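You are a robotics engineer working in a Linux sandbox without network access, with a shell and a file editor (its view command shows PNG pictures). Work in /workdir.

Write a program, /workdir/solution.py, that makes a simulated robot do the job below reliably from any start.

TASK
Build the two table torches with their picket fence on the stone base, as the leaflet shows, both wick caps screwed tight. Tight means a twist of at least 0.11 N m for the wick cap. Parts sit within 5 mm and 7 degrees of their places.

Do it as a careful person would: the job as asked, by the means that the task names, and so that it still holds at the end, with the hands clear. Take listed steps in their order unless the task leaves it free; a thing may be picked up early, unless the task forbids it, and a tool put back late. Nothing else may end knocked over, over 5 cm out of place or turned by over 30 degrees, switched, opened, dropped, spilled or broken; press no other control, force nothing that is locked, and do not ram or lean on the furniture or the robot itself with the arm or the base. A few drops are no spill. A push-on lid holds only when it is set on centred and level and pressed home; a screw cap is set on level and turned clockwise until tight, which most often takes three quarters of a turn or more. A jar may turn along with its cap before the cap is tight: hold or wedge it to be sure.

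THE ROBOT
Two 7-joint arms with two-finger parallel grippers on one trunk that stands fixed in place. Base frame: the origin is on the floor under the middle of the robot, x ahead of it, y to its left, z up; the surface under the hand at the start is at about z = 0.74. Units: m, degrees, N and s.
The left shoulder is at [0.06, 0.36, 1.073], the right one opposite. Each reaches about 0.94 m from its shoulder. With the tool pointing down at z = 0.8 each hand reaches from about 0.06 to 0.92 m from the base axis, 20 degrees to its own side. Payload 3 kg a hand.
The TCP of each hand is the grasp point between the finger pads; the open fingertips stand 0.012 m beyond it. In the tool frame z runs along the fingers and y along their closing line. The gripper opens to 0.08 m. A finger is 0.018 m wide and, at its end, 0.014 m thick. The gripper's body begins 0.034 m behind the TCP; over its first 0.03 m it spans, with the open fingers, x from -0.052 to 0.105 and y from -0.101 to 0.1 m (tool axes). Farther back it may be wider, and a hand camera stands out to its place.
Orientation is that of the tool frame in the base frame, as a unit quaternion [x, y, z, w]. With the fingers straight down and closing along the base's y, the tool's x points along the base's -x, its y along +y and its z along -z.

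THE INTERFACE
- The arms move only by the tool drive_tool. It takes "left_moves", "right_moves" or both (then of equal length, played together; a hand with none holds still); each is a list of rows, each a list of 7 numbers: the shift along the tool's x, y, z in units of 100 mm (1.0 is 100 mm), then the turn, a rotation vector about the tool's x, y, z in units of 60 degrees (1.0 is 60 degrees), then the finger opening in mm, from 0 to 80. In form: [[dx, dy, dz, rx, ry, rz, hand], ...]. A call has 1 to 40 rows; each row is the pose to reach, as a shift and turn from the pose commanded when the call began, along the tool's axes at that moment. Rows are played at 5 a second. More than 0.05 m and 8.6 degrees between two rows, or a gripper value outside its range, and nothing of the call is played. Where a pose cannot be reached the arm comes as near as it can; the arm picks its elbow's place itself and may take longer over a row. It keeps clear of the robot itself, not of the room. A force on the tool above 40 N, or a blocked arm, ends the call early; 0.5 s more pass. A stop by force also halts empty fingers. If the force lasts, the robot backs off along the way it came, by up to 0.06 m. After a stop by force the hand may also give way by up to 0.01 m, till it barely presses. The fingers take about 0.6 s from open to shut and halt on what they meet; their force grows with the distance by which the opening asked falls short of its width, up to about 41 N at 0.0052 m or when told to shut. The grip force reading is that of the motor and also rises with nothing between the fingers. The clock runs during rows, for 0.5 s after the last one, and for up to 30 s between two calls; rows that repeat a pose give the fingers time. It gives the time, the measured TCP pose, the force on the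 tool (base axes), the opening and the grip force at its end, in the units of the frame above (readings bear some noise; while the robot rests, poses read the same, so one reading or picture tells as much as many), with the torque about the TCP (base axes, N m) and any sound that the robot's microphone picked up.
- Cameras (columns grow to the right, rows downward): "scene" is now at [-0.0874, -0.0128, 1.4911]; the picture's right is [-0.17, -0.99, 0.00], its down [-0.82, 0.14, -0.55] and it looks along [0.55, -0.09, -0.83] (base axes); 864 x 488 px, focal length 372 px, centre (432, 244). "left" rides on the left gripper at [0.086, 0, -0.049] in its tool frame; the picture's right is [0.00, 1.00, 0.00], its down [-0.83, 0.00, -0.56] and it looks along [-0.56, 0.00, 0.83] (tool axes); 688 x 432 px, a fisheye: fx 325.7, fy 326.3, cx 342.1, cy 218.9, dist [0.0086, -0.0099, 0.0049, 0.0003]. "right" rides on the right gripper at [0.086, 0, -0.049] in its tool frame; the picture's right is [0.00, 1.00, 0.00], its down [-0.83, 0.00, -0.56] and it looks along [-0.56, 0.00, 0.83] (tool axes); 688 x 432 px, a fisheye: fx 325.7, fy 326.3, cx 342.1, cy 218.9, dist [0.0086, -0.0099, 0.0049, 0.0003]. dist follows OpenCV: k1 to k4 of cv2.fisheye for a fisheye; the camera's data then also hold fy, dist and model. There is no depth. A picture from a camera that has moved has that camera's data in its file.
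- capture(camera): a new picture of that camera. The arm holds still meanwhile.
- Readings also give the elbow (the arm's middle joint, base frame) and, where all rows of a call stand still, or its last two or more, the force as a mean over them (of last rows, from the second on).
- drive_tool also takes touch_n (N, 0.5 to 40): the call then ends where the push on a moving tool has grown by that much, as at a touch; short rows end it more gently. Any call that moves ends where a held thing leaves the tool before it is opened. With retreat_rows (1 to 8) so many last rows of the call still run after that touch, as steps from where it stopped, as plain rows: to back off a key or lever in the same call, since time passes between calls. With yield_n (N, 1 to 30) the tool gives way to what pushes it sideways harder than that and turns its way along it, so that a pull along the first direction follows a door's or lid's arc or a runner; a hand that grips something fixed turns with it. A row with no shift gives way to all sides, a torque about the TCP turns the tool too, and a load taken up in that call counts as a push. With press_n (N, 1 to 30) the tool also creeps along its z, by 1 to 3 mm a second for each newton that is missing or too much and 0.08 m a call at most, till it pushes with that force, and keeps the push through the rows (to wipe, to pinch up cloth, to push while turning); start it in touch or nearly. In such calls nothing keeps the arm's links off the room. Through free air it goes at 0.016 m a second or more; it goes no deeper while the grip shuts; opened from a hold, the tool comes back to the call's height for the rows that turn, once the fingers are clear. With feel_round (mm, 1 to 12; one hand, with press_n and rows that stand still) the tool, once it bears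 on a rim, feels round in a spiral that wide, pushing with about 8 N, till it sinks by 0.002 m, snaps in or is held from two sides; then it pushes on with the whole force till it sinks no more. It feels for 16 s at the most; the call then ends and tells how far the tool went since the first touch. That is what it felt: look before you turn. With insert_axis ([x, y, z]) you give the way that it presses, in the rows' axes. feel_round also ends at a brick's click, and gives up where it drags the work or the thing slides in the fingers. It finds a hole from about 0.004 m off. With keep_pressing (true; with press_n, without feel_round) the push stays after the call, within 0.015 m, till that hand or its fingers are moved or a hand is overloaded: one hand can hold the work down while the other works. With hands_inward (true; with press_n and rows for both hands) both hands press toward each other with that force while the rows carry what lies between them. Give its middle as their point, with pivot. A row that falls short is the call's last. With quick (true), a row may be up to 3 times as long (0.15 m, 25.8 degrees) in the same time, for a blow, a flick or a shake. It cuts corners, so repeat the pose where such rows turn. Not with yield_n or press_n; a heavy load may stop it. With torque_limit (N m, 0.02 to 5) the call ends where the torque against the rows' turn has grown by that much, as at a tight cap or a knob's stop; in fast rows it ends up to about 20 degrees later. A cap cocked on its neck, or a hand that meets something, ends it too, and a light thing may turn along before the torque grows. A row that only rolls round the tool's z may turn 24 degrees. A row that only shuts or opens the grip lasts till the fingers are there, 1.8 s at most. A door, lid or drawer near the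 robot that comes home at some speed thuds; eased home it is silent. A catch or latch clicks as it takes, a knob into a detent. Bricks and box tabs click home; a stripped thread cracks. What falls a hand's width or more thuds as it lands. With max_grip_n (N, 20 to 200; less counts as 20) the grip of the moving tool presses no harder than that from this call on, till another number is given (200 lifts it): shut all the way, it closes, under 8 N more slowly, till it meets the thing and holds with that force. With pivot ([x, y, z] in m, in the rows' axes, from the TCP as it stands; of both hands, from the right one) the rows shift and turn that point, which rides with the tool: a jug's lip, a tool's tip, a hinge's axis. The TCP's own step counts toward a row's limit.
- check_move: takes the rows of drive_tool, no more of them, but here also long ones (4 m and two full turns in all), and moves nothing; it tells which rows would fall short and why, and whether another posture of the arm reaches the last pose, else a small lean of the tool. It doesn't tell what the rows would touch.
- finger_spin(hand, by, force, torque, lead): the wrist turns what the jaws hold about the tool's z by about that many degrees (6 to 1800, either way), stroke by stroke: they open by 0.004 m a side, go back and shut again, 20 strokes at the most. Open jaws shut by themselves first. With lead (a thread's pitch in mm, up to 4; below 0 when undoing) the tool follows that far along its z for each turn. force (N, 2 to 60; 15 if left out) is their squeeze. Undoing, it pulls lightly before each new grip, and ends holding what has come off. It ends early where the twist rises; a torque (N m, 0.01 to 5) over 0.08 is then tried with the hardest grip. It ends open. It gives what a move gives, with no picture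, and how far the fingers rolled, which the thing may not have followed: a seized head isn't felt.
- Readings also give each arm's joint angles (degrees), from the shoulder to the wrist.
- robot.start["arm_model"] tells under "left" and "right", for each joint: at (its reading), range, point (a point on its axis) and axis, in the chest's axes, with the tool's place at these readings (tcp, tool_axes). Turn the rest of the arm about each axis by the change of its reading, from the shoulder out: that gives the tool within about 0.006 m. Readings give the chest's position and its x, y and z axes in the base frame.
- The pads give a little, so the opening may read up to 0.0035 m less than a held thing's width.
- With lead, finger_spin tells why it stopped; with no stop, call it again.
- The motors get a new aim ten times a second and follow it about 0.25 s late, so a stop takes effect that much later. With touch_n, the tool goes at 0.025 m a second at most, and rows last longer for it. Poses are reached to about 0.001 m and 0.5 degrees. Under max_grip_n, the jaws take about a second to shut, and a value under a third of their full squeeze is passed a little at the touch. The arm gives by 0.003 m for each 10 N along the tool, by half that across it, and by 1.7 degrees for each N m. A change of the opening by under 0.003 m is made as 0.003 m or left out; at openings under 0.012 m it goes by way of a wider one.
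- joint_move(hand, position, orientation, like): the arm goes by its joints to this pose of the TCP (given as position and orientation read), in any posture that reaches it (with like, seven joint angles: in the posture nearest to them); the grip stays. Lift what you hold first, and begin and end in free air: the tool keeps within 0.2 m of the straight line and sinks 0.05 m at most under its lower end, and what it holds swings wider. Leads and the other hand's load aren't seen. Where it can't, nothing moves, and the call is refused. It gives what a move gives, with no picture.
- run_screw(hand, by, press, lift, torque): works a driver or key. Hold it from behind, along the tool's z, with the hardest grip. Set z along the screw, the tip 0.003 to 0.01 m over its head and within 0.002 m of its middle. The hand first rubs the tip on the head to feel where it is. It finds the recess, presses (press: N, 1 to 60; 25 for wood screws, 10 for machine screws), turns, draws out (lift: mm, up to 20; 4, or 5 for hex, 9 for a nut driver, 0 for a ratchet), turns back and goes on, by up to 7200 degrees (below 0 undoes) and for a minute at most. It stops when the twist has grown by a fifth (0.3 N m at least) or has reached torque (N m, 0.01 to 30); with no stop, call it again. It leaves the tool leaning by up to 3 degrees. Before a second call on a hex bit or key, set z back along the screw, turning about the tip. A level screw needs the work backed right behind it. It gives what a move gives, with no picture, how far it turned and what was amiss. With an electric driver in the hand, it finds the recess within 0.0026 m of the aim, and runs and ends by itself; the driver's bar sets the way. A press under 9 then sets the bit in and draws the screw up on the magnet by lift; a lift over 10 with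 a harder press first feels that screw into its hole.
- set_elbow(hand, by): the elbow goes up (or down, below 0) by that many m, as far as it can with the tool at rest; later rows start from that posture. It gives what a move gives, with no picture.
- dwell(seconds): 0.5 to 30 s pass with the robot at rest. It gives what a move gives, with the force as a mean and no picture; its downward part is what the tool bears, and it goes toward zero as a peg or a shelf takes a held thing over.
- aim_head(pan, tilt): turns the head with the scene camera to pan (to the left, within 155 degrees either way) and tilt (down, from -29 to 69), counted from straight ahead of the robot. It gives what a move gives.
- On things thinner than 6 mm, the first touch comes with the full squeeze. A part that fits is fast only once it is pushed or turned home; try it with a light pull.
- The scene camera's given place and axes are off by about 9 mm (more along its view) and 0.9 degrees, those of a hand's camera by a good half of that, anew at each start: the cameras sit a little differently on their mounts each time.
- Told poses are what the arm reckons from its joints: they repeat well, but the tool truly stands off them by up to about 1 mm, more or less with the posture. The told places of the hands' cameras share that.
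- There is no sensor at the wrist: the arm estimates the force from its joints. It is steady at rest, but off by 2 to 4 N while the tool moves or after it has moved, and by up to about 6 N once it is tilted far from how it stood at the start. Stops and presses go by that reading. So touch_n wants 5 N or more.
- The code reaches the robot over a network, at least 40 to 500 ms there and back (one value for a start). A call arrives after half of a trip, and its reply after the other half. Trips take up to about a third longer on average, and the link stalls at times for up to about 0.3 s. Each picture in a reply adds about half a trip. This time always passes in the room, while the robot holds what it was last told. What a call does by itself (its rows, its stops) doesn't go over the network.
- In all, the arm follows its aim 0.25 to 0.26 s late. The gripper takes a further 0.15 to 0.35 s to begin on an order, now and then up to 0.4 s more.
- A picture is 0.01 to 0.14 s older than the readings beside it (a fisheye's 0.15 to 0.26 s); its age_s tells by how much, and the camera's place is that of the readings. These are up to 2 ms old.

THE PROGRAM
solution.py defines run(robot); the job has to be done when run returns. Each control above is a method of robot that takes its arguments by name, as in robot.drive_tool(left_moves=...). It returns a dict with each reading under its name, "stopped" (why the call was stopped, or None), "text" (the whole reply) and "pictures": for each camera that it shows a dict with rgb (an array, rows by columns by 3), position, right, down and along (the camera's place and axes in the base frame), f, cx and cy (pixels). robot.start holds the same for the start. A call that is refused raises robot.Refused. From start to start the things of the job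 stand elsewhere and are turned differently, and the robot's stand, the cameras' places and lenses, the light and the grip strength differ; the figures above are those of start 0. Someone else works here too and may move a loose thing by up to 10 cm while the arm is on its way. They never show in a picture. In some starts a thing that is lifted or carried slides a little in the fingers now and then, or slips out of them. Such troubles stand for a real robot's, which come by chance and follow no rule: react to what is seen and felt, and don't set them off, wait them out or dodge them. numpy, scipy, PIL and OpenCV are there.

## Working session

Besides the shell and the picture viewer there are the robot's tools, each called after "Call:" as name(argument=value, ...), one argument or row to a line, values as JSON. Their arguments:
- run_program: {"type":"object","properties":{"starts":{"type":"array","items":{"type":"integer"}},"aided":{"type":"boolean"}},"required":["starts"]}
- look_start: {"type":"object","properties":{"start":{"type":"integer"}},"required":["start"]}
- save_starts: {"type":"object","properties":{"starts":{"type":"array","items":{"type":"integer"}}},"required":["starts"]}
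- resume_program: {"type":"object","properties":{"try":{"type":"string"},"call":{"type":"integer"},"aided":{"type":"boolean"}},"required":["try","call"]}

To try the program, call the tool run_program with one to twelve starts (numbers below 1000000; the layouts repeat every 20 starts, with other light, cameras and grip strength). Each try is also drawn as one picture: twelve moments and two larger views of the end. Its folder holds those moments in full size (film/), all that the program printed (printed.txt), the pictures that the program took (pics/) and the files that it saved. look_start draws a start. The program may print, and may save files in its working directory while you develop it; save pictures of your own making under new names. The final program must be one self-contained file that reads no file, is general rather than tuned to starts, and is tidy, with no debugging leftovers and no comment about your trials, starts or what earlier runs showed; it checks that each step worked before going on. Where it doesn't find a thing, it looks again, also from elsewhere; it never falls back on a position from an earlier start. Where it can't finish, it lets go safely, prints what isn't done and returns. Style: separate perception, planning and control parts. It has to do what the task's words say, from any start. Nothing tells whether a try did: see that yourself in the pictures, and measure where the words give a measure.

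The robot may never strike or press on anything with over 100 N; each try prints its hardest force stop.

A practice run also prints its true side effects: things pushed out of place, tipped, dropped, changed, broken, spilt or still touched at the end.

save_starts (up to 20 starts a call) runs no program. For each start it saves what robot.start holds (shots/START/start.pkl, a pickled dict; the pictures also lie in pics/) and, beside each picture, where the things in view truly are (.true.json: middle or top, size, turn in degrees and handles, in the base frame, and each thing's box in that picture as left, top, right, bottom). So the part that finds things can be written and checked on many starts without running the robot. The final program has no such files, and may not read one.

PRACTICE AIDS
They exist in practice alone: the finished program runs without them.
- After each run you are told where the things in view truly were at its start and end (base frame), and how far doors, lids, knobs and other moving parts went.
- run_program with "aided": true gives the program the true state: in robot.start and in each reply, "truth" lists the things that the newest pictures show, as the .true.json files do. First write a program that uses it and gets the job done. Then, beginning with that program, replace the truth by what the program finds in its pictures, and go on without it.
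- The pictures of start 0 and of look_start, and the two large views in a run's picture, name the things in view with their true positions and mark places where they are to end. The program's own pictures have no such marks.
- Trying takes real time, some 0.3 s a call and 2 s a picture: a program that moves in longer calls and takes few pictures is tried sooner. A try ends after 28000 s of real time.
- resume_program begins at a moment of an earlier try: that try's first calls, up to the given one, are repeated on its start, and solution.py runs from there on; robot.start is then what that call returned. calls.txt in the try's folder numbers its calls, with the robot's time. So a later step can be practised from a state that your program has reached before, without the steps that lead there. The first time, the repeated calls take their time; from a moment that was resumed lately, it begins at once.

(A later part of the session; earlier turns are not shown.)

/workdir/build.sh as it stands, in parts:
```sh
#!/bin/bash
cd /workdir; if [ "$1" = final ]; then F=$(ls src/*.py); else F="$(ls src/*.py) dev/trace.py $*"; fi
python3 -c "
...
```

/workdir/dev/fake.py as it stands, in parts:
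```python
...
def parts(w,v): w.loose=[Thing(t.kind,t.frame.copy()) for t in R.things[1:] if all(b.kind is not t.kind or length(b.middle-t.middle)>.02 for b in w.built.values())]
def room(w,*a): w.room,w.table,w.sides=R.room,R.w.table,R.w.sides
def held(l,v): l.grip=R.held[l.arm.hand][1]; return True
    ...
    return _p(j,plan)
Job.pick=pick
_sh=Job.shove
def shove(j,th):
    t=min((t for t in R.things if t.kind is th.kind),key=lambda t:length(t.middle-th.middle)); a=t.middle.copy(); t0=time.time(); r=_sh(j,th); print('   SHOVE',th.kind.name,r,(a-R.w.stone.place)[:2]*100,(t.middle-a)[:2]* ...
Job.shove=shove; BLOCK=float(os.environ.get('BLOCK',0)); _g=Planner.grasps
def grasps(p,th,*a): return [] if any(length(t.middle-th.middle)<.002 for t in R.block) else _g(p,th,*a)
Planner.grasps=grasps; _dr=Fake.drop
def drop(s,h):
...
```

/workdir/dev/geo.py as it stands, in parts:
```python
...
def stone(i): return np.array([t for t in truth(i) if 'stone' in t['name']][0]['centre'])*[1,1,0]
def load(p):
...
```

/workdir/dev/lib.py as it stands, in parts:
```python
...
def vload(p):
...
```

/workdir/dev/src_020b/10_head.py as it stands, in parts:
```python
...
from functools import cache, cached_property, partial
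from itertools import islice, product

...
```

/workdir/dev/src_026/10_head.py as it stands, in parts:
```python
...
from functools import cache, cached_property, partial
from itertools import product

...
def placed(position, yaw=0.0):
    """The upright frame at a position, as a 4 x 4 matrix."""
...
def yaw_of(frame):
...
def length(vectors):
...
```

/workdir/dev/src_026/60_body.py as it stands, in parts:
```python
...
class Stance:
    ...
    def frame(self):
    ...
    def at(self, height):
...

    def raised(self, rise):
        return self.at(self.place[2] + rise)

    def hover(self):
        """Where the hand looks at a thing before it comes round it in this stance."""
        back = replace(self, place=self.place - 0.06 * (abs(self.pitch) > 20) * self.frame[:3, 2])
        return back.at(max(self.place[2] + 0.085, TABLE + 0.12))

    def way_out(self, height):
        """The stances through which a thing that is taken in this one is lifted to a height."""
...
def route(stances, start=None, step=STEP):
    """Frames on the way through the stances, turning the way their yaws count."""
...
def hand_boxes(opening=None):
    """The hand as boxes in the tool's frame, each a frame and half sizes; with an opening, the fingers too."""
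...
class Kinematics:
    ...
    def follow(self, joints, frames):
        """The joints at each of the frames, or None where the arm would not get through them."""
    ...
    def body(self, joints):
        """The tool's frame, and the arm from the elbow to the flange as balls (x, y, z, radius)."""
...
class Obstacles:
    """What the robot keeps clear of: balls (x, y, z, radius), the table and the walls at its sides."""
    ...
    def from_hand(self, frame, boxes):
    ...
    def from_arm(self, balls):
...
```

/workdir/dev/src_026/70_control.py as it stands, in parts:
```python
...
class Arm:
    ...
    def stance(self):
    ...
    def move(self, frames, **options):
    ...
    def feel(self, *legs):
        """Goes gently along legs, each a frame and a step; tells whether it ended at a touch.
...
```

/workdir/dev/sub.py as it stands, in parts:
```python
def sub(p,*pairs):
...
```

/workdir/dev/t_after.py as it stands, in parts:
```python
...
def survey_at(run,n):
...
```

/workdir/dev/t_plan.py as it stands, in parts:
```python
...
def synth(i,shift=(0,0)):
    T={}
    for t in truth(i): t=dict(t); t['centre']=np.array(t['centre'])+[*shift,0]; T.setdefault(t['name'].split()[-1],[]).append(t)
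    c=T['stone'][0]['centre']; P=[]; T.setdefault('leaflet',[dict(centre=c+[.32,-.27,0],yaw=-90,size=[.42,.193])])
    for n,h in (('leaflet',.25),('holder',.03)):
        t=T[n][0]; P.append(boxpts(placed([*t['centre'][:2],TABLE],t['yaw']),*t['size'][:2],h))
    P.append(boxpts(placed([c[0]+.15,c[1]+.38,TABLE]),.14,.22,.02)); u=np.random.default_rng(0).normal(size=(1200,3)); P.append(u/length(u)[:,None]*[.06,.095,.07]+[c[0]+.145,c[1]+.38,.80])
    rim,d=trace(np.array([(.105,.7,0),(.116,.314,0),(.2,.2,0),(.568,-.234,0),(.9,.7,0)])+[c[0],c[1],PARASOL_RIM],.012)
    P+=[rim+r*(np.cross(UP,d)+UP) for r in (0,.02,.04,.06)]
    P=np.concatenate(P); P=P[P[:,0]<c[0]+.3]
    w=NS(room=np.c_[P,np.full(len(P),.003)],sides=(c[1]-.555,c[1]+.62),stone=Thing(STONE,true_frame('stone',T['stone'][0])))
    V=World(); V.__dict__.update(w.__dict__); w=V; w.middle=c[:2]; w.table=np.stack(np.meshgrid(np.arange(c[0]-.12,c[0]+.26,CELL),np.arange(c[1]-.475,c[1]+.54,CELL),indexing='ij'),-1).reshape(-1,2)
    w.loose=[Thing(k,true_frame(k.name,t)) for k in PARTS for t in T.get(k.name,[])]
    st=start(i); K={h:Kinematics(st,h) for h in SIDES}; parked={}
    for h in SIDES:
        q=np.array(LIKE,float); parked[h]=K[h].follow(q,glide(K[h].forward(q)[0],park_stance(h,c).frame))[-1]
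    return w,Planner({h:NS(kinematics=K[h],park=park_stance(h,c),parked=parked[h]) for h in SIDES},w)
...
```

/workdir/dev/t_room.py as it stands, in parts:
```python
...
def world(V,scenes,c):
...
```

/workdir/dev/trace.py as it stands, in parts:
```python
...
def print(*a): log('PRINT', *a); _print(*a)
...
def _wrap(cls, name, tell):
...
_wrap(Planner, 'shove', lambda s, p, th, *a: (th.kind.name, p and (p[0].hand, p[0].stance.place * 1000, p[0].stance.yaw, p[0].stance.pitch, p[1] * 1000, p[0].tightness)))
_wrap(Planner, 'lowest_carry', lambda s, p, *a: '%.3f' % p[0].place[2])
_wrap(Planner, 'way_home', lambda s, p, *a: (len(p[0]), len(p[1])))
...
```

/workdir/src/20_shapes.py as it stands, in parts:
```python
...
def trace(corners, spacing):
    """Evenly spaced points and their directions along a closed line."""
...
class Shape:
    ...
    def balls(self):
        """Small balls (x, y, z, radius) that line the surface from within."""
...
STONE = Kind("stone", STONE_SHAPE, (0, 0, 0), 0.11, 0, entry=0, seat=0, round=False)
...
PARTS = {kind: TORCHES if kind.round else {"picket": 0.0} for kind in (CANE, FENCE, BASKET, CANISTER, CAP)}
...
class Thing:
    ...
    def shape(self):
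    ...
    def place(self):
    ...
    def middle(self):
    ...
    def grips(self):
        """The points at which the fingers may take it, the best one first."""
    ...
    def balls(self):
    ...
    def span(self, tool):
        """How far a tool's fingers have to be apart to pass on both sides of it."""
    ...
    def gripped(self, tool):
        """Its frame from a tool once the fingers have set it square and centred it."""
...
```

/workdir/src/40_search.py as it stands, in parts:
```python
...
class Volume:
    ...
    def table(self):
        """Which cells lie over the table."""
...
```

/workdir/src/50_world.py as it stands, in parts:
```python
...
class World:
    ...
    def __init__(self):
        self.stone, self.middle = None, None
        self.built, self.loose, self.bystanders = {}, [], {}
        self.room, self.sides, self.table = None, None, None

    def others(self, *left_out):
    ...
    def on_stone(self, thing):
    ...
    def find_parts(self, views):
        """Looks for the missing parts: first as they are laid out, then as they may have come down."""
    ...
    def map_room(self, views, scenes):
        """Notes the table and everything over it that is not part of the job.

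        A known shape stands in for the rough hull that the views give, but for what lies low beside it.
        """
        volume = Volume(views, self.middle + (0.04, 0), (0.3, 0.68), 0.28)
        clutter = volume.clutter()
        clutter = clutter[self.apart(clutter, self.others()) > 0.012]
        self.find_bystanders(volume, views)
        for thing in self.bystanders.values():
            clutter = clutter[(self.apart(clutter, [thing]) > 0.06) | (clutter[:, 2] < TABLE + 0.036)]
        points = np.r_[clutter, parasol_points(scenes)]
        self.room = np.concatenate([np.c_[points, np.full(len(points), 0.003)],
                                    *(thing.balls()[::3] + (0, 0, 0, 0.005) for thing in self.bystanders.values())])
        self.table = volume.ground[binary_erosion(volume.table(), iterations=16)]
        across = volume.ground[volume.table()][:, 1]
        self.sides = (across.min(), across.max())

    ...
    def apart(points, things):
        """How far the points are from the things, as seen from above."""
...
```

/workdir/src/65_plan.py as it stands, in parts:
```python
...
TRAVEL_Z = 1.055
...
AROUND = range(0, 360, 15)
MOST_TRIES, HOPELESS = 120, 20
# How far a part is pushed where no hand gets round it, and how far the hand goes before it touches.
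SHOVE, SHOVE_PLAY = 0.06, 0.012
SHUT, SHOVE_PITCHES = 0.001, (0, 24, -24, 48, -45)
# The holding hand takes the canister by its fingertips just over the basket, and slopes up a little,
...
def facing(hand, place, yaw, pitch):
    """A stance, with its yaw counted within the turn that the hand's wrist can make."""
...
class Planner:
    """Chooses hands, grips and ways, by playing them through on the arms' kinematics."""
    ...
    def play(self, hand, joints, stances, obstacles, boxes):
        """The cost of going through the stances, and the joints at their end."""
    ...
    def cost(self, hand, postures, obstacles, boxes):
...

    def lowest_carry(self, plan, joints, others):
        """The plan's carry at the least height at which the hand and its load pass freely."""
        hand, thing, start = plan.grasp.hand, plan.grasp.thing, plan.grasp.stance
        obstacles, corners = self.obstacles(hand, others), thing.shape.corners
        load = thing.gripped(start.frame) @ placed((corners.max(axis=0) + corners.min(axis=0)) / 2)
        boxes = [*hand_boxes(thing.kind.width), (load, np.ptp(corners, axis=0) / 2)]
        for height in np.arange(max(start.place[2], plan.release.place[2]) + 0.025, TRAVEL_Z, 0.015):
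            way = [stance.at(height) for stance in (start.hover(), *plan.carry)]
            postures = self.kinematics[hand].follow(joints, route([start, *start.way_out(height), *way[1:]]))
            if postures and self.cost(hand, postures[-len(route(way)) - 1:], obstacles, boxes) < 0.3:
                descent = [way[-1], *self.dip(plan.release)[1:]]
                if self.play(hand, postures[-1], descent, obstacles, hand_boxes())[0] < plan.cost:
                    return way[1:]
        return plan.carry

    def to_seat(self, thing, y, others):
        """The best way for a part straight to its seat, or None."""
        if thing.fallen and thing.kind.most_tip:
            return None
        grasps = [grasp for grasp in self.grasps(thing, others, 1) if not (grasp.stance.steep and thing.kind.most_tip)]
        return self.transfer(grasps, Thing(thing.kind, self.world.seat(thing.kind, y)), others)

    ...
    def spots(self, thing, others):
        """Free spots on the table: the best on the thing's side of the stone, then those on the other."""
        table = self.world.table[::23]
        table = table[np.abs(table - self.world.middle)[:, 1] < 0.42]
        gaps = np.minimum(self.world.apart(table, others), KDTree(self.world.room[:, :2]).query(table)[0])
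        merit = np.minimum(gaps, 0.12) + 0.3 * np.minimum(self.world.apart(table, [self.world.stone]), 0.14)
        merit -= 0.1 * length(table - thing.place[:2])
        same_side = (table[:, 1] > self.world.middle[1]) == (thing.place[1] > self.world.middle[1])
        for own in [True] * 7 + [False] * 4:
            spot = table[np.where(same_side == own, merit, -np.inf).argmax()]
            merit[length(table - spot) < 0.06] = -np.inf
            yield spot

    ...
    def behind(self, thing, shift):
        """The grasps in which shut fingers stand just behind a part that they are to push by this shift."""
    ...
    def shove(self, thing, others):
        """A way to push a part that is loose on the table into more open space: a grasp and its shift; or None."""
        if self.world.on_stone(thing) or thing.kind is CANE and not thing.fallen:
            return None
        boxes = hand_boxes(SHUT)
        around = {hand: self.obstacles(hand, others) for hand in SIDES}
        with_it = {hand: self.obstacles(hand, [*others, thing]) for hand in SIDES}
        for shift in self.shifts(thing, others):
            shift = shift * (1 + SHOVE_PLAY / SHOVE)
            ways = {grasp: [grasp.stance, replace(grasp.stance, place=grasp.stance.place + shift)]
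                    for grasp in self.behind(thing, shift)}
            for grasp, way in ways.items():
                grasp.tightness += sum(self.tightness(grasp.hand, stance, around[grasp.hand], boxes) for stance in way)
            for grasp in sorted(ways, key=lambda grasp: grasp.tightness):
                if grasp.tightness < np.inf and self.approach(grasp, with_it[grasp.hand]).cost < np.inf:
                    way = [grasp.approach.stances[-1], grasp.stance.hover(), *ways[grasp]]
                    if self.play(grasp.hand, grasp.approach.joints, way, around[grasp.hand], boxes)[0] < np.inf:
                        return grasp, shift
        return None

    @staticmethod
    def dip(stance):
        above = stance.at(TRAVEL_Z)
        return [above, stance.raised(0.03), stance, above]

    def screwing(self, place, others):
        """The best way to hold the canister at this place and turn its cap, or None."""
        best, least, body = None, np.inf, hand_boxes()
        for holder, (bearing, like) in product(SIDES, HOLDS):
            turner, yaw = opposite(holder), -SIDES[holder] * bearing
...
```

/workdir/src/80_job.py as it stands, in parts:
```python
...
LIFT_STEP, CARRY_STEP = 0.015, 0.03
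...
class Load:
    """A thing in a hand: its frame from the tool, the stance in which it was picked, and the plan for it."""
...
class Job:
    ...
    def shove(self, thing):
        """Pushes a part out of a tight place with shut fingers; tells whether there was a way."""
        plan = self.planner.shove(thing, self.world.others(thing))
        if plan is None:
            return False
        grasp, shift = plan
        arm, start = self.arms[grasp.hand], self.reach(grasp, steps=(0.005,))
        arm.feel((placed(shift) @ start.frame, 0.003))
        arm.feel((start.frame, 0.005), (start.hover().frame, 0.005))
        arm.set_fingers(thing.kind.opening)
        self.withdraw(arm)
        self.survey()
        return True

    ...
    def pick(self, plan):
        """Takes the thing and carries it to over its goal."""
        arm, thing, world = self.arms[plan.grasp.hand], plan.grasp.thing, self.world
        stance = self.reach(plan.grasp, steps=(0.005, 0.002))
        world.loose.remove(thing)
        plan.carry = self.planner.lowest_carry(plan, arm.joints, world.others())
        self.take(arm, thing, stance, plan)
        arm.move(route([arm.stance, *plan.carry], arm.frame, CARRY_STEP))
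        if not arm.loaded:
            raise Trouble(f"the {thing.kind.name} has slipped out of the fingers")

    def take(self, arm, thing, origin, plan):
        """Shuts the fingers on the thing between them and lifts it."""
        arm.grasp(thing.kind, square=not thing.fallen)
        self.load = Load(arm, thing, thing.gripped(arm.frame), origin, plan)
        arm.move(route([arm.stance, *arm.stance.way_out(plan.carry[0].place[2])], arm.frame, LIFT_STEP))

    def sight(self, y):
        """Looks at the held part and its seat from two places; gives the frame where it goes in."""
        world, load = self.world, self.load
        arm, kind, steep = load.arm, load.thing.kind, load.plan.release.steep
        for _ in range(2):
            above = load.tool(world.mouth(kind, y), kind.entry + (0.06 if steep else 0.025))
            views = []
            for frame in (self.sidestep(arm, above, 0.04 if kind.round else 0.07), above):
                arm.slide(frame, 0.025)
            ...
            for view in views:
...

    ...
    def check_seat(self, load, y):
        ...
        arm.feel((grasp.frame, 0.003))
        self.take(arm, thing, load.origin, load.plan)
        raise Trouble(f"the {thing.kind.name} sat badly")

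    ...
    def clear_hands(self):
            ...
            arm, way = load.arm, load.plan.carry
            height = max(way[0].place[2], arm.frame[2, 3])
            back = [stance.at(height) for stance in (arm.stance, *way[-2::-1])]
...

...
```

View /workdir/runs/028_start618/film.png

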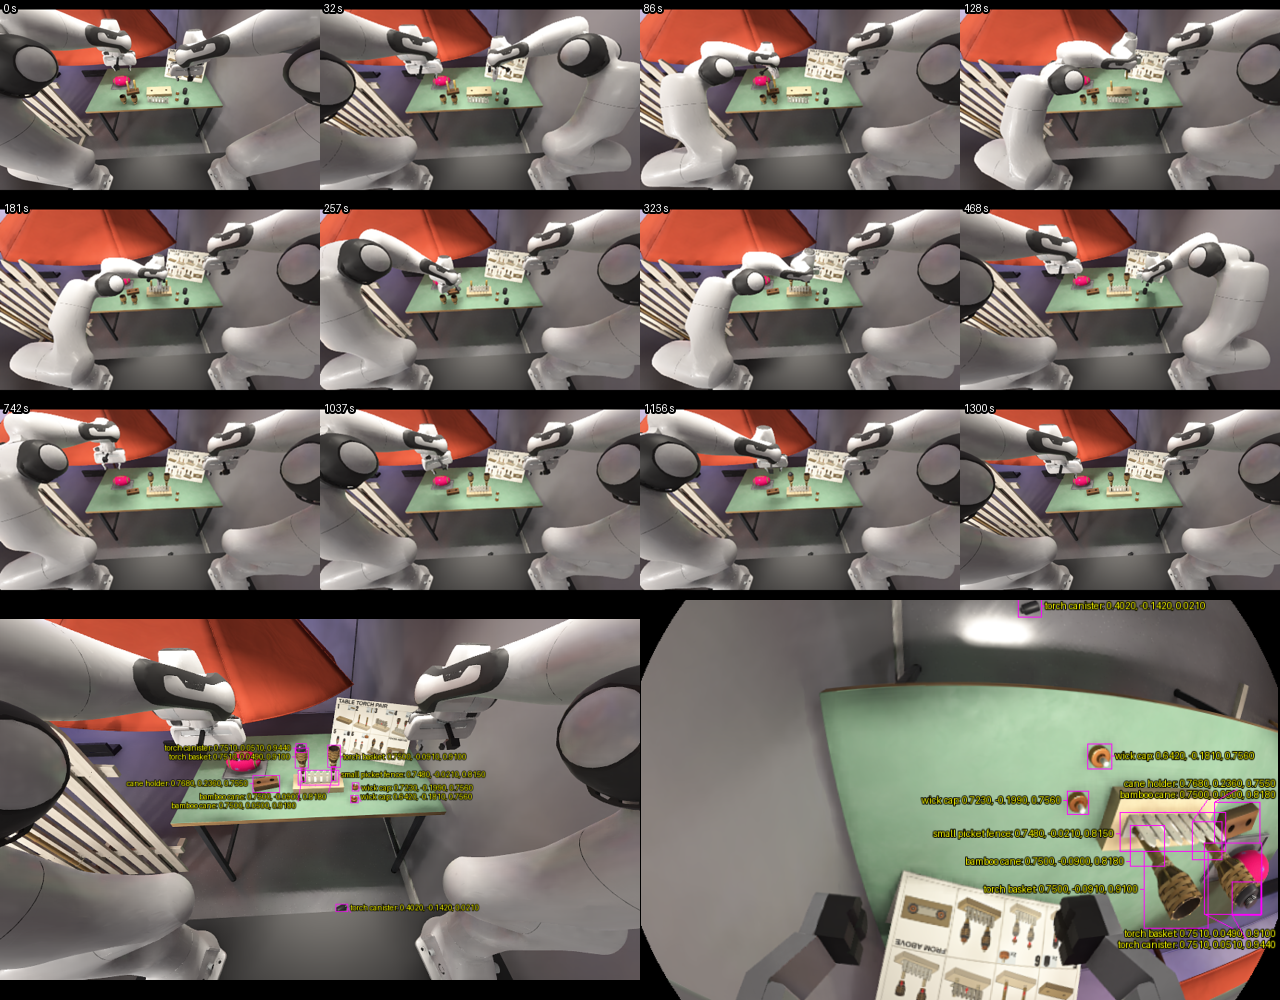

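View /workdir/runs/028_start619/film.png

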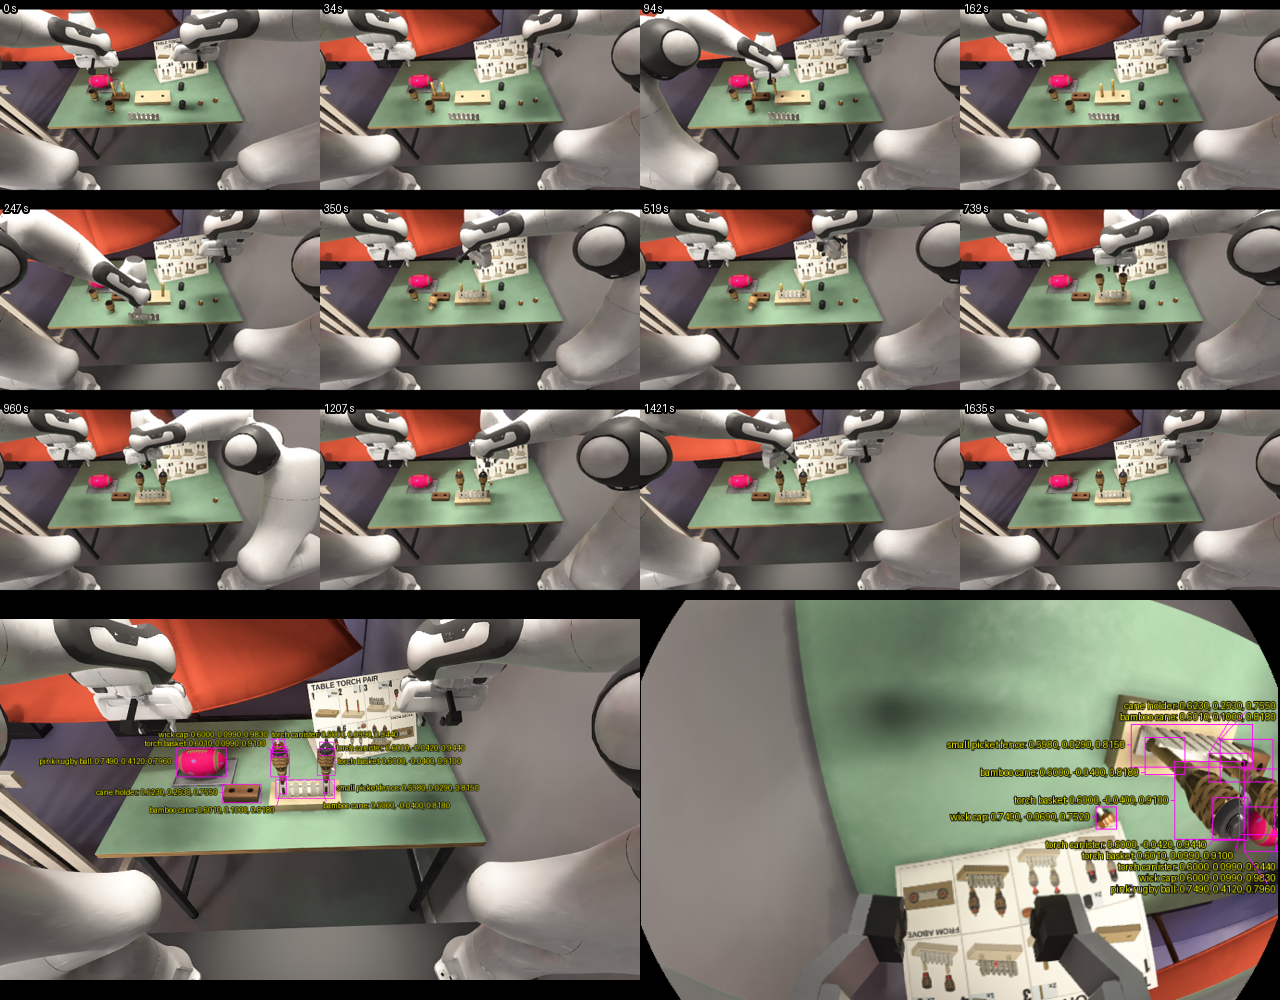

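```bash
cd /workdir/dev; cat t_after.py; cat t_slips.py; python3 t_slips.py 2>&1 | tail -50 | cut -c1-200
```

```text
# t_after.py run:n ... : the survey that ended at call n, offline
from show import *
import re
np.set_printoptions(precision=0)
def survey_at(run,n):
    M,F=mounts(run); L=open(run+'/log.txt').read().split('\n'); num=lambda l:int(l[1:].split()[0])
    cnt=max(f['views'] for f in F if f['n']==n); C=[num(l) for l in L if '  capture' in l and 'scene' not in l and num(l)<=n][-cnt:]
    w=World(); w.stone=Thing(STONE,np.array([f for f in F if f['name']=='stone' and f['n']<=n][-1]['frame'])); w.middle=w.stone.place[:2]
    todo=[(k,y) for k in PARTS for y in PARTS[k].values()]; tr=[l for l in L if 'Trying to' in l and num(l)<n]
    if tr:
        m=re.search(r'(fit|tighten) the (\w+) (\w+):',tr[-1]); k=KD[m[3]]; todo=todo[:todo.index((k,PARTS[k][m[2]]))+(m[1]!='fit')]
        for k,y in todo: w.built[k,y]=Thing(k,w.seat(k,y))
    return w,[getview(run,c,M) for c in C]
if __name__=='__main__':
  for a in sys.argv[1:]:
   r,_,ns=a.partition(':')
   for run in sorted(glob.glob('/workdir/runs/'+r)):
    if not os.path.exists(run+'/fits.json'): continue
    N=[int(x) for x in ns.split(',')] if ns else [int(l[1:].split()[0]) for l in open(run+'/log.txt') if '# find_parts' in l][:1]
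    for n in N:
        w,V=survey_at(run,n); _r=World.rate; S={}; t0=time.time()
        def spy(s,th,*a): S[th]=_r(s,th,*a); return S[th]
        World.rate=spy; w.find_parts(V); World.rate=_r
        print(run[-11:],n,len(V),'%.0fs'%(time.time()-t0),*['%s %.2f%s'%(t.kind.name[:4],S[t],' l%.0f z%.0f %s'%(lean_of(t.frame),t.lowest*1000,(t.middle-w.stone.place)[:2]*100) if t.fallen or abs(t.lowest-t.kind.stands)>.0012 else '') for t in w.loose],'MISSING'*any(map(w.missing,PARTS)),'| next',*['%s %.2f'%(k.name[:4],max([q for t,q in S.items() if t.kind is k and t not in w.loose]+[0])) for k in PARTS if sum(t.kind is k for t in S)>2],flush=True)
import glob,re,os
for run in sorted(glob.glob('/workdir/runs/02[0267-9]*')+glob.glob('/workdir/runs/03*')):
    if not os.path.exists(run+'/log.txt'): continue
    L=open(run+'/log.txt').read().split('\n')
    for i,l in enumerate(L):
        if 'left the tool' in l and 'PRINT' not in l:
            prev=[x for x in L[:i] if ' drive' in x][-3:]; plan=[x for x in L[:i] if '# way_to_seat' in x or '# ready' in x]
            nxt=[x for x in L[i:] if '# find_parts' in x][:1]; P=lambda x:re.search(r'p=\[(.*?)\]',x)[1].split()
            kind=re.search(r'(cane|fence|basket|canister|cap) at (\[.*?\]) (l\d+)',plan[-1]) if plan else None
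            print(run[-12:],kind and kind.groups(),'t',l.split()[1],'from',prev[-1].split()[1],[round(float(v)) for v in P(prev[-1])],'at',[round(float(v)) for v in P(l)],re.search(r'row \d+',l)[0],'->',kind and nxt and re.findall(r"'(%s [^']*)'"%kind[1],nxt[0]))
020_start100 None t 256] from 254] [540, 222, 1055] at [503, 92, 1055] row 5 -> None
020_start100 None t 327] from 324] [550, -300, 1055] at [549, -300, 834] row 14 -> None
020_start109 None t 171] from 168] [492, 289, 1054] at [501, -39, 1056] row 12 -> None
020_start109 None t 296] from 290] [658, 151, 758] at [658, 151, 981] row 33 -> None
022_start203 ('basket', '[-10.  20.]', 'l0') t 214] from 212] [396, 182, 810] at [396, 181, 898] row 7 -> ['basket -11,32', 'basket -11,20']
022_start204 ('canister', '[ 15. -37.]', 'l0') t 357] from 356] [746, -337, 793] at [746, -338, 872] row 6 -> ['canister lean 90 hd 67 z 0 11,-42']
022_start204 ('canister', '[ 11. -42.]', 'l90') t 462] from 459] [718, -328, 856] at [717, -329, 800] row 12 -> ['canister lean 90 hd 64 z 0 12,-37']
022_start204 ('cap', '[-11. -34.]', 'l0') t 708] from 706] [486, -314, 1016] at [554, -72, 1017] row 9 -> ['cap -13,-28', 'cap lean 123 hd 43 z 0 -12,-6']
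022_start204 ('cap', '[ -3. -25.]', 'l123') t 1468] from 1464] [549, -244, 869] at [550, -244, 799] row 15 -> ['cap lean 83 hd -136 z -7 -13,-27']
022_start215 ('canister', '[ -9. -40.]', 'l0') t 317] from 314] [458, -423, 794] at [460, -423, 994] row 15 -> ['canister lean 90 hd 97 z 0 -10,-19']
026_start500 ('canister', '[ -7. -27.]', 'l0') t 340] from 338] [377, -290, 794] at [376, -291, 867] row 6 -> ['canister lean 90 hd 135 z 0 -3,-32']
026_start506 ('basket', '[-5. 39.]', 'l0') t 224] from 221] [552, 418, 811] at [552, 419, 936] row 9 -> ['basket -5,39']
026_start506 ('cap', '[ -9. -34.]', 'l0') t 403] from 401] [513, -308, 758] at [513, -307, 857] row 7 -> ['cap -9,-34', 'cap 3,-27']
026_start510 ('canister', '[ -8. -44.]', 'l0') t 400] from 398] [416, -407, 794] at [415, -407, 899] row 8 -> ['canister lean 90 hd 177 z 0 2,-45']
026_start514 ('basket', '[ 0. 37.]', 'l0') t 259] from 256] [604, 394, 811] at [604, 394, 918] row 8 -> ['basket lean 61 hd 105 z 0 2,31']
026_start517 ('canister', '[  7. -31.]', 'l0') t 377] from 373] [572, -278, 794] at [572, -277, 1034] row 17 -> ['canister -6,-39', 'canister lean 94 hd 152 z 0 10,-33']
026_start517 ('canister', '[ 10. -33.]', 'l94') t 465] from 463] [604, -295, 952] at [417, -224, 952] row 7 -> ['canister -6,-39', 'canister lean 90 hd -121 z 0 -5,-28']
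026_start519 ('fence', '[-15.   5.]', 'l0') t 161] from 159] [428, 82, 975] at [531, 46, 975] row 5 -> ['fence -8,3']
026_start519 ('basket', '[-9. 26.]', 'l0') t 272] from 271] [505, 294, 810] at [504, 293, 870] row 5 -> ['basket 1,40', 'basket -10,27']
028_start612 ('cane', '[-1. 25.]', 'l0') t 115] from 114] [496, 275, 869] at [496, 276, 924] row 4 -> ['cane -1,24']
028_start618 ('canister', '[-15. -24.]', 'l0') t 348] from 346] [597, -256, 795] at [597, -256, 917] row 9 -> ['canister -2,-25']
028_start619 ('cane', '[ 2. 26.]', 'l0') t 137] from 134] [625, 286, 1030] at [603, -27, 1029] row 11 -> ['cane lean 0 hd 0 z 36 0,-1']
028_start619 ('basket', '[-10.  26.]', 'l0') t 310] from 307] [507, 293, 810] at [507, 294, 976] row 13 -> ['basket 1,40', 'basket lean 60 hd 165 z 0 -5,27']
028_start619 ('basket', '[-5. 27.]', 'l60') t 399] from 398] [566, 290, 787] at [566, 290, 866] row 6 -> ['basket 1,40']
028_start619 ('canister', '[ 11. -29.]', 'l0') t 775] from 774] [710, -264, 794] at [709, -264, 856] row 5 -> ['canister 10,-29', 'canister -8,-19']
028_start619 ('cap', '[ -3. -43.]', 'l0') t 1205] from 1202] [568, -399, 1055] at [598, -77, 1055] row 13 -> ['cap lean 123 hd 43 z 0 15,-10']
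```

```bash
cd /workdir/dev; cat > t_619.py <<'EOF'
from t_after import *
import lib,pickle
run='/workdir/runs/028_start619'
w,V=survey_at(run,478); w.find_parts(V); w.map_room(V,[vload(p) for p in glob.glob(run+'/pics/*scene.png')])
pickle.dump(dict(room=w.room,table=w.table,sides=w.sides,stone=w.stone.frame,built=[(k.name,y,t.frame) for (k,y),t in w.built.items()],loose=[(t.kind.name,t.frame) for t in w.loose]),open('c619.pkl','wb'))
print({k.name:((t.place-w.stone.place)*1000,yaw_of(t.frame)) for k,t in w.bystanders.items()})
c=w.stone.place; im=np.zeros((600,1300,3),np.uint8); room=w.room
for x,y,z,_ in room[np.argsort(room[:,2])]:
    h=int(np.clip((z-.74)/.3,0,1)*170); cv2.circle(im,(int(650-(y-c[1])*1000),int(400-(x-c[0])*1000)),4,[int(v) for v in cv2.cvtColor(np.uint8([[[h,255,255]]]),cv2.COLOR_HSV2BGR)[0,0]],-1)
for t in w.others():
    for x,y,z,_ in t.balls(): cv2.circle(im,(int(650-(y-c[1])*1000),int(400-(x-c[0])*1000)),1,(255,255,255),-1)
cv2.imwrite('/workdir/view/a.png',im)
EOF
python3 t_619.py
```

```text
{'leaflet': (array([ 222., -258.,    0.]), np.float64(14.811615672978384)), 'ball': (array([148., 381.,   0.]), np.float64(5.341646405805817))}
```

View /workdir/view/a.png

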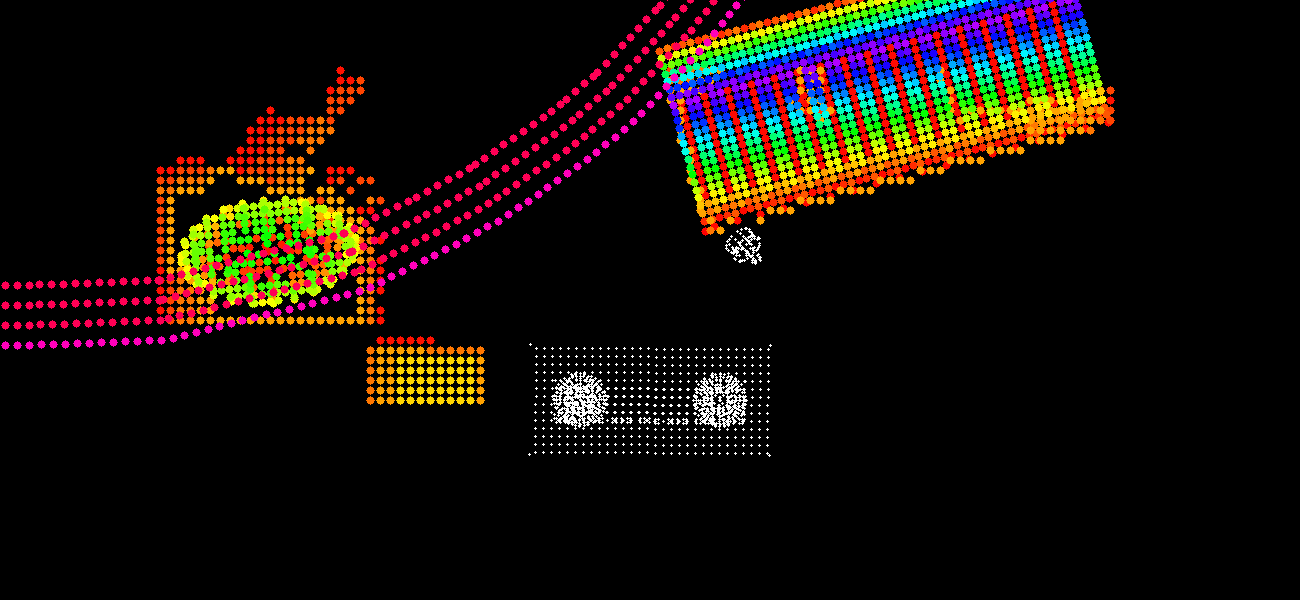

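```bash
cd /workdir/dev; cat > t_c.py <<'EOF'
import sys; A=sys.argv[1:]; sys.argv=['x','1']
from t_reach import *
def case(n):
    C=pickle.load(open('c%d.pkl'%n,'rb')); w,pl=synth(n%20); KN={k.name:k for k in PARTS}
    w.room,w.table,w.sides=C['room'],C['table'],C['sides']; w.stone=Thing(STONE,C['stone'])
    w.built={(KN[k],y):Thing(KN[k],f) for k,y,f in C['built']}; w.loose=[Thing(KN[k],f) for k,f in C['loose']]
    return w,pl
if __name__=='__main__':
    w,pl=case(619); th=w.loose[0]; O=w.others(th); print(th.heading,(th.grips()-w.stone.place)*1000)
    room=Obstacles(w.room,w.sides); built=Obstacles(np.concatenate([t.balls() for t in O]),w.sides)
    for h in ('right',):
      for yaw in range(-60,120,10):
        s=''
        for pitch in (0,8,16,24,32):
            st=facing(h,th.grips()[0],yaw,pitch); o=round(th.span(st.frame)+.014,3); B=hand_boxes(o)
            q=pl.kinematics[h].follow(pl.parked[h],route([pl.park[h],st.hover().at(TRAVEL_Z),st.hover(),st]))
            arm=pl.kinematics[h].body(q[-1])[1] if q else None
            s+=' | %3.0f %3.0f %3.0f %3s %3s'%(room.from_hand(st.frame,B[4:8])*1e3,room.from_hand(st.frame,hand_boxes())*1e3,built.from_hand(st.frame,B)*1e3,'%.0f'%(room.from_arm(arm)*1e3) if q else '--','%.0f'%(built.from_arm(arm)*1e3) if q else '--')
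        print(h[0],'%4d o%.0f'%(yaw,o*1e3),s)
EOF
python3 t_c.py
```

```text
43.05295036239743 [[153. -95.  18.]]
r  -60 o52  | -12 -12  16  57 -36 | -12 -12  11  62 -50 | -12 -12   6  68 -53 | -12 -12   0  72 -50 | -12 -13 -13  78 -47
r  -50 o54  | -12 -12  19  57 -36 | -12 -12  13  65 -55 | -12 -12   3  74 -47 | -12 -12  -0  80 -46 | -13 -13 -13  88 -50
r  -40 o54  | -13 -12  20  57 -36 | -12 -12   6  68 -52 | -10  -8  -2  79 -51 |  -9  -7  -4  88 -52 |  -9 -13 -13  97 -41
r  -30 o53  |  -6 -10  18  57 -36 |  -6  -7   3  71 -52 |  -6  -6  -4  84 -53 |  -6  -2  -4  95 -37 |  -6 -13 -13 106 -24
r  -20 o51  |  -3  -7  18  57 -35 |  -4  -5   3  73 -55 |  -4   1  -4  88 -43 |  -4   7  -4 101 -23 |  -3 -13 -13 108 -33
r  -10 o52  |  -2  -7  18  57 -35 |  -2   1   3  75 -51 |  -3  10  -3  92 -36 |  -3  17  -4 105 -10 |  -3 -13 -13 102 -42
r    0 o52  |   3  -5  18  57 -35 |   3   2   4  76 -48 |   2   9  -2  93 -31 |   2  17  -4 109  -6 |   1 -13 -13  95 -35
r   10 o51  |   9  -5  18  57 -35 |   8   2   3  77 -48 |   8  11  -2  95 -27 |   7  18  -4 109   4 |   6 -13 -13  86 -15
r   20 o50  |   6  -5  18  57 -35 |   8   3   4  77 -45 |   6  10  -2  94 -26 |   6  18  -4 109   3 |   5 -13 -13  80   6
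r   30 o48  |   0  -8  20  57 -35 |   0  -2  11  76 -43 |   1   4   6  93 -26 |   2  10   5 103  -5 |   0 -13 -13  88  17
r   40 o46  |  -3 -12  19  57 -35 |  -3 -11  14  75 -41 |  -3  -7   7  91 -27 |  -3  -4   1  95 -15 |  -3 -13 -13  88  -8
r   50 o48  |  -3 -12  16  57 -35 |  -3 -12  11  73 -37 |  -3 -11   6  87 -28 |  -3 -11   1  87 -22 |  -4 -13 -13  81 -24
r   60 o49  |  -6 -12  16  57 -35 |  -6 -12  11  71 -34 |  -7 -12   6  82 -28 |  -8 -12  -0  81 -24 |  -8 -13 -13  74 -26
r   70 o50  | -12 -12  16  57 -34 | -11 -12  11  68 -31 |  -9 -12   6  77 -25 | -10 -12  -0  77 -20 | -11 -13 -13  68 -14
r   80 o51  | -12 -12  16  57 -34 | -12 -12  11  65 -27 | -12 -12   6  71 -18 | -12 -12   1  74  -9 | -12 -13 -13  65   4
r   90 o52  | -13 -12  16  57 -34 | -13 -12  13  62 -23 | -13 -12  10  65 -10 | -13 -12   7  65   4 | -13 -13 -13  64  22
r  100 o51  | -13 -12  16  57 -34 | -13 -12  15  58 -19 | -13 -12  13  57  -3 | -13 -12  10  54  17 | -13 -13 -13  51  39
r  110 o51  | -13 -12  16  57 -34 | -13 -12  17  54 -16 | -13 -12  13  50   5 | -13 -12  10  45  28 | -13 -13 -13  38  52
```

```bash
cd /workdir/dev; cp -r ../src src_028; python3 - <<'EOF'
from sub import sub
sub('src/50_world.py',
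("        self.room, self.sides, self.table = None, None, None\n","        self.room, self.sides, self.table, self.edge = None, None, None, None\n"),
(("        self.table = volume.ground[binary_erosion(volume.table()","    @staticmethod\n    def apart"),
'''        top = volume.table()
        self.table = volume.ground[binary_erosion(top, iterations=16)]
        self.edge = volume.ground[top & ~binary_erosion(top)]
        self.sides = (self.edge[:, 1].min(), self.edge[:, 1].max())

    def leeway(self, spots, things):
        """How far spots on the table are from the things and the rest of the room, and from the table's edge."""
        gaps = np.minimum(self.apart(spots, things), KDTree(self.room[:, :2]).query(spots)[0])
        return gaps, KDTree(self.edge).query(spots)[0]

'''))
sub('src/65_plan.py',
("MOST_TRIES, HOPELESS = 120, 20\n","""MOST_TRIES, HOPELESS = 120, 20
# How high a part is carried to an open spot, and how far before the torches it passes once it is raised.
SKIM, FRONT = 0.045, 0.07
"""),
(("    def lowest_carry(","    def to_seat("),
'''    def clearings(self, thing, others):
        """The spots near a part that lie more in the open and farther from the table's edge, the best one first."""
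        spots = np.r_[[thing.middle[:2]], self.world.table[::23]]
        ways = length(spots - spots[0])
        gaps, inland = self.world.leeway(spots, others)
        merit = np.minimum(gaps, 0.1) + np.minimum(inland, 0.2) - ways / 4
        better = (merit > merit[0] + 0.015) & (ways < 0.18) & (spots[:, 0] < self.world.middle[0] + 0.01)
        return spots[better][np.argsort(-merit[better])]

    def careful_carry(self, plan, joints, others):
        """The plan's carry at the least height at which the hand and its load pass freely.

        What goes to a seat is not raised by the table's edge, and keeps on the near side of the torches.
        """
        def through(way):
            """The joints at the end of a way that begins over the part, or None if it is not free."""
            lift = start.way_out(way[0].place[2])
            postures = self.kinematics[hand].follow(joints, route([start, *lift, *way[1:]]))
            if postures and self.cost(hand, postures[-len(route(way)) - 1:], obstacles, boxes) < 0.3:
                return postures[-1]
            return None

        hand, thing, start, end = plan.grasp.hand, plan.grasp.thing, plan.grasp.stance, plan.carry[-1]
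        obstacles, corners = self.obstacles(hand, others), thing.shape.corners
        load = thing.gripped(start.frame) @ placed((corners.max(axis=0) + corners.min(axis=0)) / 2)
        boxes = [*hand_boxes(thing.kind.width), (load, np.ptp(corners, axis=0) / 2)]
        low, lows, highs = start.hover().at(start.place[2] + SKIM), [[]], [plan.carry]
        if self.world.on_stone(plan.goal):
            skims = ([low, low.shifted(np.r_[spot - thing.middle[:2], 0])] for spot in self.clearings(thing, others))
            lows[:0] = islice((skim for skim in skims if through(skim) is not None), 1)
            highs[:0] = [[end.shifted((-FRONT, 0, 0)), end]]
        heights = [*np.arange(max(start.place[2], plan.release.place[2]) + 0.025, TRAVEL_Z, 0.015), TRAVEL_Z]
        for skim, high, height in product(lows, highs, heights):
            way = [*skim, *(stance.at(height) for stance in ([low, *skim][-1], *high))]
            if (reached := through(way)) is not None:
                descent = [way[-1], *self.dip(plan.release)[1:]]
                if self.play(hand, reached, descent, obstacles, hand_boxes())[0] < plan.cost:
                    return way
        return plan.carry

'''),
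("""        gaps = np.minimum(self.world.apart(table, others), KDTree(self.world.room[:, :2]).query(table)[0])
        merit = np.minimum(gaps, 0.12) + 0.3 * np.minimum(self.world.apart(table, [self.world.stone]), 0.14)
        merit -= 0.1 * length(table - thing.place[:2])
""","""        gaps, inland = self.world.leeway(table, others)
        merit = np.minimum(gaps, 0.12) + 0.3 * np.minimum(self.world.apart(table, [self.world.stone]), 0.14)
        merit += 0.3 * np.minimum(inland, 0.15) - 0.1 * length(table - thing.place[:2])
"""),
("""            ways = {grasp: [grasp.stance, replace(grasp.stance, place=grasp.stance.place + shift)]
                    for grasp in self.behind(thing, shift)}
""","""            ways = {grasp: [grasp.stance, grasp.stance.shifted(shift)] for grasp in self.behind(thing, shift)}
"""))
sub('src/60_body.py',
("""    def raised(self, rise):
        return self.at(self.place[2] + rise)
""","""    def raised(self, rise):
        return self.at(self.place[2] + rise)

    def shifted(self, shift):
        return replace(self, place=self.place + shift)
"""),
("back = replace(self, place=self.place - 0.06 * (abs(self.pitch) > 20) * self.frame[:3, 2])","back = self.shifted(-0.06 * (abs(self.pitch) > 20) * self.frame[:3, 2])"))
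sub('src/10_head.py',("from itertools import product","from itertools import islice, product"))
sub('src/80_job.py',
("self.planner.lowest_carry(plan","self.planner.careful_carry(plan"),
("        self.take(arm, thing, stance, plan)\n","        self.take(arm, thing, stance, plan, plan.carry[0].place[2])\n"),
(("    def take(self, arm, thing, origin, plan):","    def sight("),
'''    def take(self, arm, thing, origin, plan, height):
        """Shuts the fingers on the thing between them and lifts it to a height."""
        arm.grasp(thing.kind, square=not thing.fallen)
        self.load = Load(arm, thing, thing.gripped(arm.frame), origin, plan)
        arm.move(route([arm.stance, *arm.stance.way_out(height)], arm.frame, LIFT_STEP))

'''),
("self.take(arm, thing, load.origin, load.plan)","self.take(arm, thing, load.origin, load.plan, load.plan.carry[-1].place[2])"),
("height = max(way[0].place[2], arm.frame[2, 3])","height = max(way[-1].place[2], arm.frame[2, 3])"),
("arm.feel((placed(shift) @ start.frame, 0.003))","arm.feel((start.shifted(shift).frame, 0.003))"))
sub('dev/trace.py',("_wrap(Planner, 'lowest_carry', lambda s, p, *a: '%.3f' % p[0].place[2])","_wrap(Planner, 'careful_carry', lambda s, p, *a: ' '.join('%.0f,%.0f,%.0f' % tuple((q.place - s.world.stone.place) * 100) for q in p))"))
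sub('dev/t_plan.py',("    w.loose=[Thing(k,true","    w.edge=trace(np.array([(-.2,-.555,0),(.34,-.555,0),(.34,.62,0),(-.2,.62,0)])+c,.005)[0][:,:2]\n    w.loose=[Thing(k,true"))
sub('dev/fake.py',("w.room,w.table,w.sides=R.room,R.w.table,R.w.sides","w.room,w.table,w.sides,w.edge=R.room,R.w.table,R.w.sides,R.w.edge"),
("Job.pick=pick\n","""Job.pick=pick
if os.environ.get('WAY'):
    _cc=Planner.careful_carry
    def cc(p,plan,*a):
        t0=time.process_time(); W=_cc(p,plan,*a); print('   way',plan.grasp.thing.kind.name,' '.join('%.0f,%.0f,%.0f'%tuple((q.place-p.world.stone.place)*100) for q in W),'%.1fs'%(time.process_time()-t0)); return W
    Planner.careful_carry=cc
"""))
EOF
(WAY=1 timeout 500 python3 -u fake.py 0 18 0 1 4 > fa.txt 2>&1 &); WAY=1 timeout 500 python3 -u fake.py 0 19 10 5 9 > fb.txt 2>&1; sleep 20; cut -c1-170 fa.txt fb.txt
```

```text
layout 18
   way cane 1,29,28 -7,7,28 0,7,28 0.1s
   way cane 0,22,28 -7,-7,28 0,-7,28 0.1s
   way fence -13,2,24 -9,-0,24 -2,-0,24 0.1s
   way basket -13,22,12 -8,21,12 -8,21,24 -7,7,24 0,7,24 0.1s
   way basket -14,32,12 -4,42,12 -4,42,30 -7,-7,30 0,-7,30 0.2s
   way canister -15,-24,10 -4,-35,10 -4,-35,30 -7,7,30 0,7,30 0.1s
   way canister -2,-25,10 1,-33,10 1,-33,30 -7,-7,30 0,-7,30 0.1s
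   way cap -3,-18,6 0,-23,6 0,-23,28 -7,7,28 0,7,28 0.0s
   way cap -11,-16,6 -1,-26,6 -1,-26,28 -7,-7,28 0,-7,28 0.1s
  -> DONE 213 calls 15s
layout 0
   way cane -5,24,20 -7,7,20 0,7,20 0.2s
   way cane -5,31,20 -7,-7,20 0,-7,20 0.2s
   way fence -15,8,27 -9,0,27 -2,0,27 0.1s
   way basket 7,22,24 -7,7,24 0,7,24 0.0s
   way basket -10,30,24 -7,-7,24 0,-7,24 0.3s
   way canister 10,-22,30 -7,7,30 0,7,30 0.1s
   way canister -7,-27,10 0,-23,10 0,-23,30 -7,-7,30 0,-7,30 0.1s
   way cap -9,-39,6 -0,-24,6 -0,-24,28 -7,7,28 0,7,28 0.0s
   way cap 4,-37,28 -7,-7,28 0,-7,28 0.0s
  -> DONE 212 calls 33s
layout 1
   way cane -2,26,29 -7,7,29 0,7,29 0.1s
   way cane -4,20,19 -7,-7,19 0,-7,19 0.1s
   way fence -13,1,24 -9,0,24 -2,0,24 0.2s
   way basket -3,40,24 -7,7,24 0,7,24 0.0s
   way basket -11,26,12 -7,42,12 -7,42,30 -7,-7,30 0,-7,30 0.2s
   way canister -3,-18,10 0,-34,10 0,-34,30 -7,7,30 0,7,30 0.1s
   way canister -14,-21,10 -3,-32,10 -3,-32,30 -7,-7,30 0,-7,30 0.1s
   way cap 6,-25,28 -7,7,28 0,7,28 0.0s
   way cap -11,-15,6 0,-23,6 0,-23,28 -7,-7,28 0,-7,28 0.0s
  -> DONE 214 calls 34s
layout 4
   ready canister [17.  7.] l0 -> [ 14. -38.] l0 cost 2.1
   way canister 15,5,8 14,-38,8 0.0s
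   way cane -1,17,20 -7,7,20 0,7,20 0.1s
   way cane -1,24,20 -7,-7,20 0,-7,20 0.1s
   dear fence [-13. -13.] cost 5.9
   way fence -11,-12,24 -9,-0,24 -2,-0,24 0.4s
   way basket -10,17,24 -7,7,24 0,7,24 0.1s
   way basket -5,36,12 -2,40,12 -2,40,31 -7,-7,31 0,-7,31 0.2s
   way canister 7,-24,30 -7,7,30 0,7,30 0.1s
   way canister 14,-38,30 -7,-7,30 0,-7,30 0.1s
   way cap -11,-34,6 1,-33,6 1,-33,28 -7,7,28 0,7,28 0.0s
   way cap -13,-28,6 0,-23,6 0,-23,28 -7,-7,28 0,-7,28 0.0s
  -> DONE 228 calls 63s
layout 19
   way cane 2,19,20 -7,7,20 0,7,20 0.1s
   way cane 2,26,29 -7,-7,29 0,-7,29 0.1s
   way fence -17,5,24 -9,0,24 -2,0,24 0.1s
   way basket -9,26,24 -7,7,24 0,7,24 0.0s
   way basket 1,40,31 -7,-7,31 0,-7,31 0.1s
   way canister 9,-21,30 -7,7,30 0,7,30 0.1s
   way canister -8,-19,10 -0,-24,10 -0,-24,30 -7,-7,30 0,-7,30 0.1s
   way cap -5,-32,28 -7,7,28 0,7,28 0.1s
   way cap -3,-43,28 -7,-7,28 0,-7,28 0.1s
  -> DONE 211 calls 26s
layout 10
   way cane -6,26,23 -7,7,23 0,7,23 0.2s
   way cane -6,33,22 -7,-7,22 0,-7,22 0.3s
   way fence -15,2,24 -9,0,24 -2,0,24 0.1s
   way basket -1,18,24 -7,7,24 0,7,24 0.0s
   way basket -15,21,24 -7,-7,24 0,-7,24 0.2s
   way canister -1,-40,30 -7,7,30 0,7,30 0.1s
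   way canister 7,-20,30 -7,-7,30 0,-7,30 0.1s
   way cap -3,-17,6 1,-21,6 1,-21,28 -7,7,28 0,7,28 0.0s
   way cap -7,-32,6 0,-23,6 0,-23,28 -7,-7,28 0,-7,28 0.1s
  -> DONE 211 calls 27s
layout 5
   way cane 12,13,19 -7,7,19 0,7,19 0.1s
   way cane 10,20,29 -7,-7,29 0,-7,29 0.2s
   way fence -15,0,24 -9,0,24 -2,0,24 0.1s
   way basket 2,40,24 -7,7,24 0,7,24 0.0s
   way basket -5,25,12 0,23,12 0,23,31 -7,-7,31 0,-7,31 0.2s
   way canister -0,-23,30 -7,7,30 0,7,30 0.1s
   way canister 7,-27,30 -7,-7,30 0,-7,30 0.1s
   way cap 10,-14,28 -7,7,28 0,7,28 0.0s
   way cap -6,-31,6 1,-33,6 1,-33,28 -7,-7,28 0,-7,28 0.0s
  -> DONE 212 calls 28s
layout 9
   ready cap [12.  2.] l0 -> [  9. -32.] l0 cost 1.9
   way cap 12,2,21 -5,2,21 -5,-32,21 9,-32,21 0.3s
   way cane 3,21,19 -7,7,19 0,7,19 0.0s
   way cane -1,26,19 -7,-7,19 0,-7,19 0.1s
   way fence -16,-11,24 -9,0,24 -2,0,24 0.2s
   way basket -10,32,12 -4,46,12 -4,46,24 -7,7,24 0,7,24 0.1s
   way basket 2,36,31 -7,-7,31 0,-7,31 0.1s
   way canister -3,-40,30 -7,7,30 0,7,30 0.1s
   way canister 10,-19,30 -7,-7,30 0,-7,30 0.1s
   way cap -4,-29,6 0,-23,6 0,-23,28 -7,7,28 0,7,28 0.0s
   way cap 9,-32,28 -7,-7,28 0,-7,28 0.0s
  -> DONE 225 calls 74s
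```

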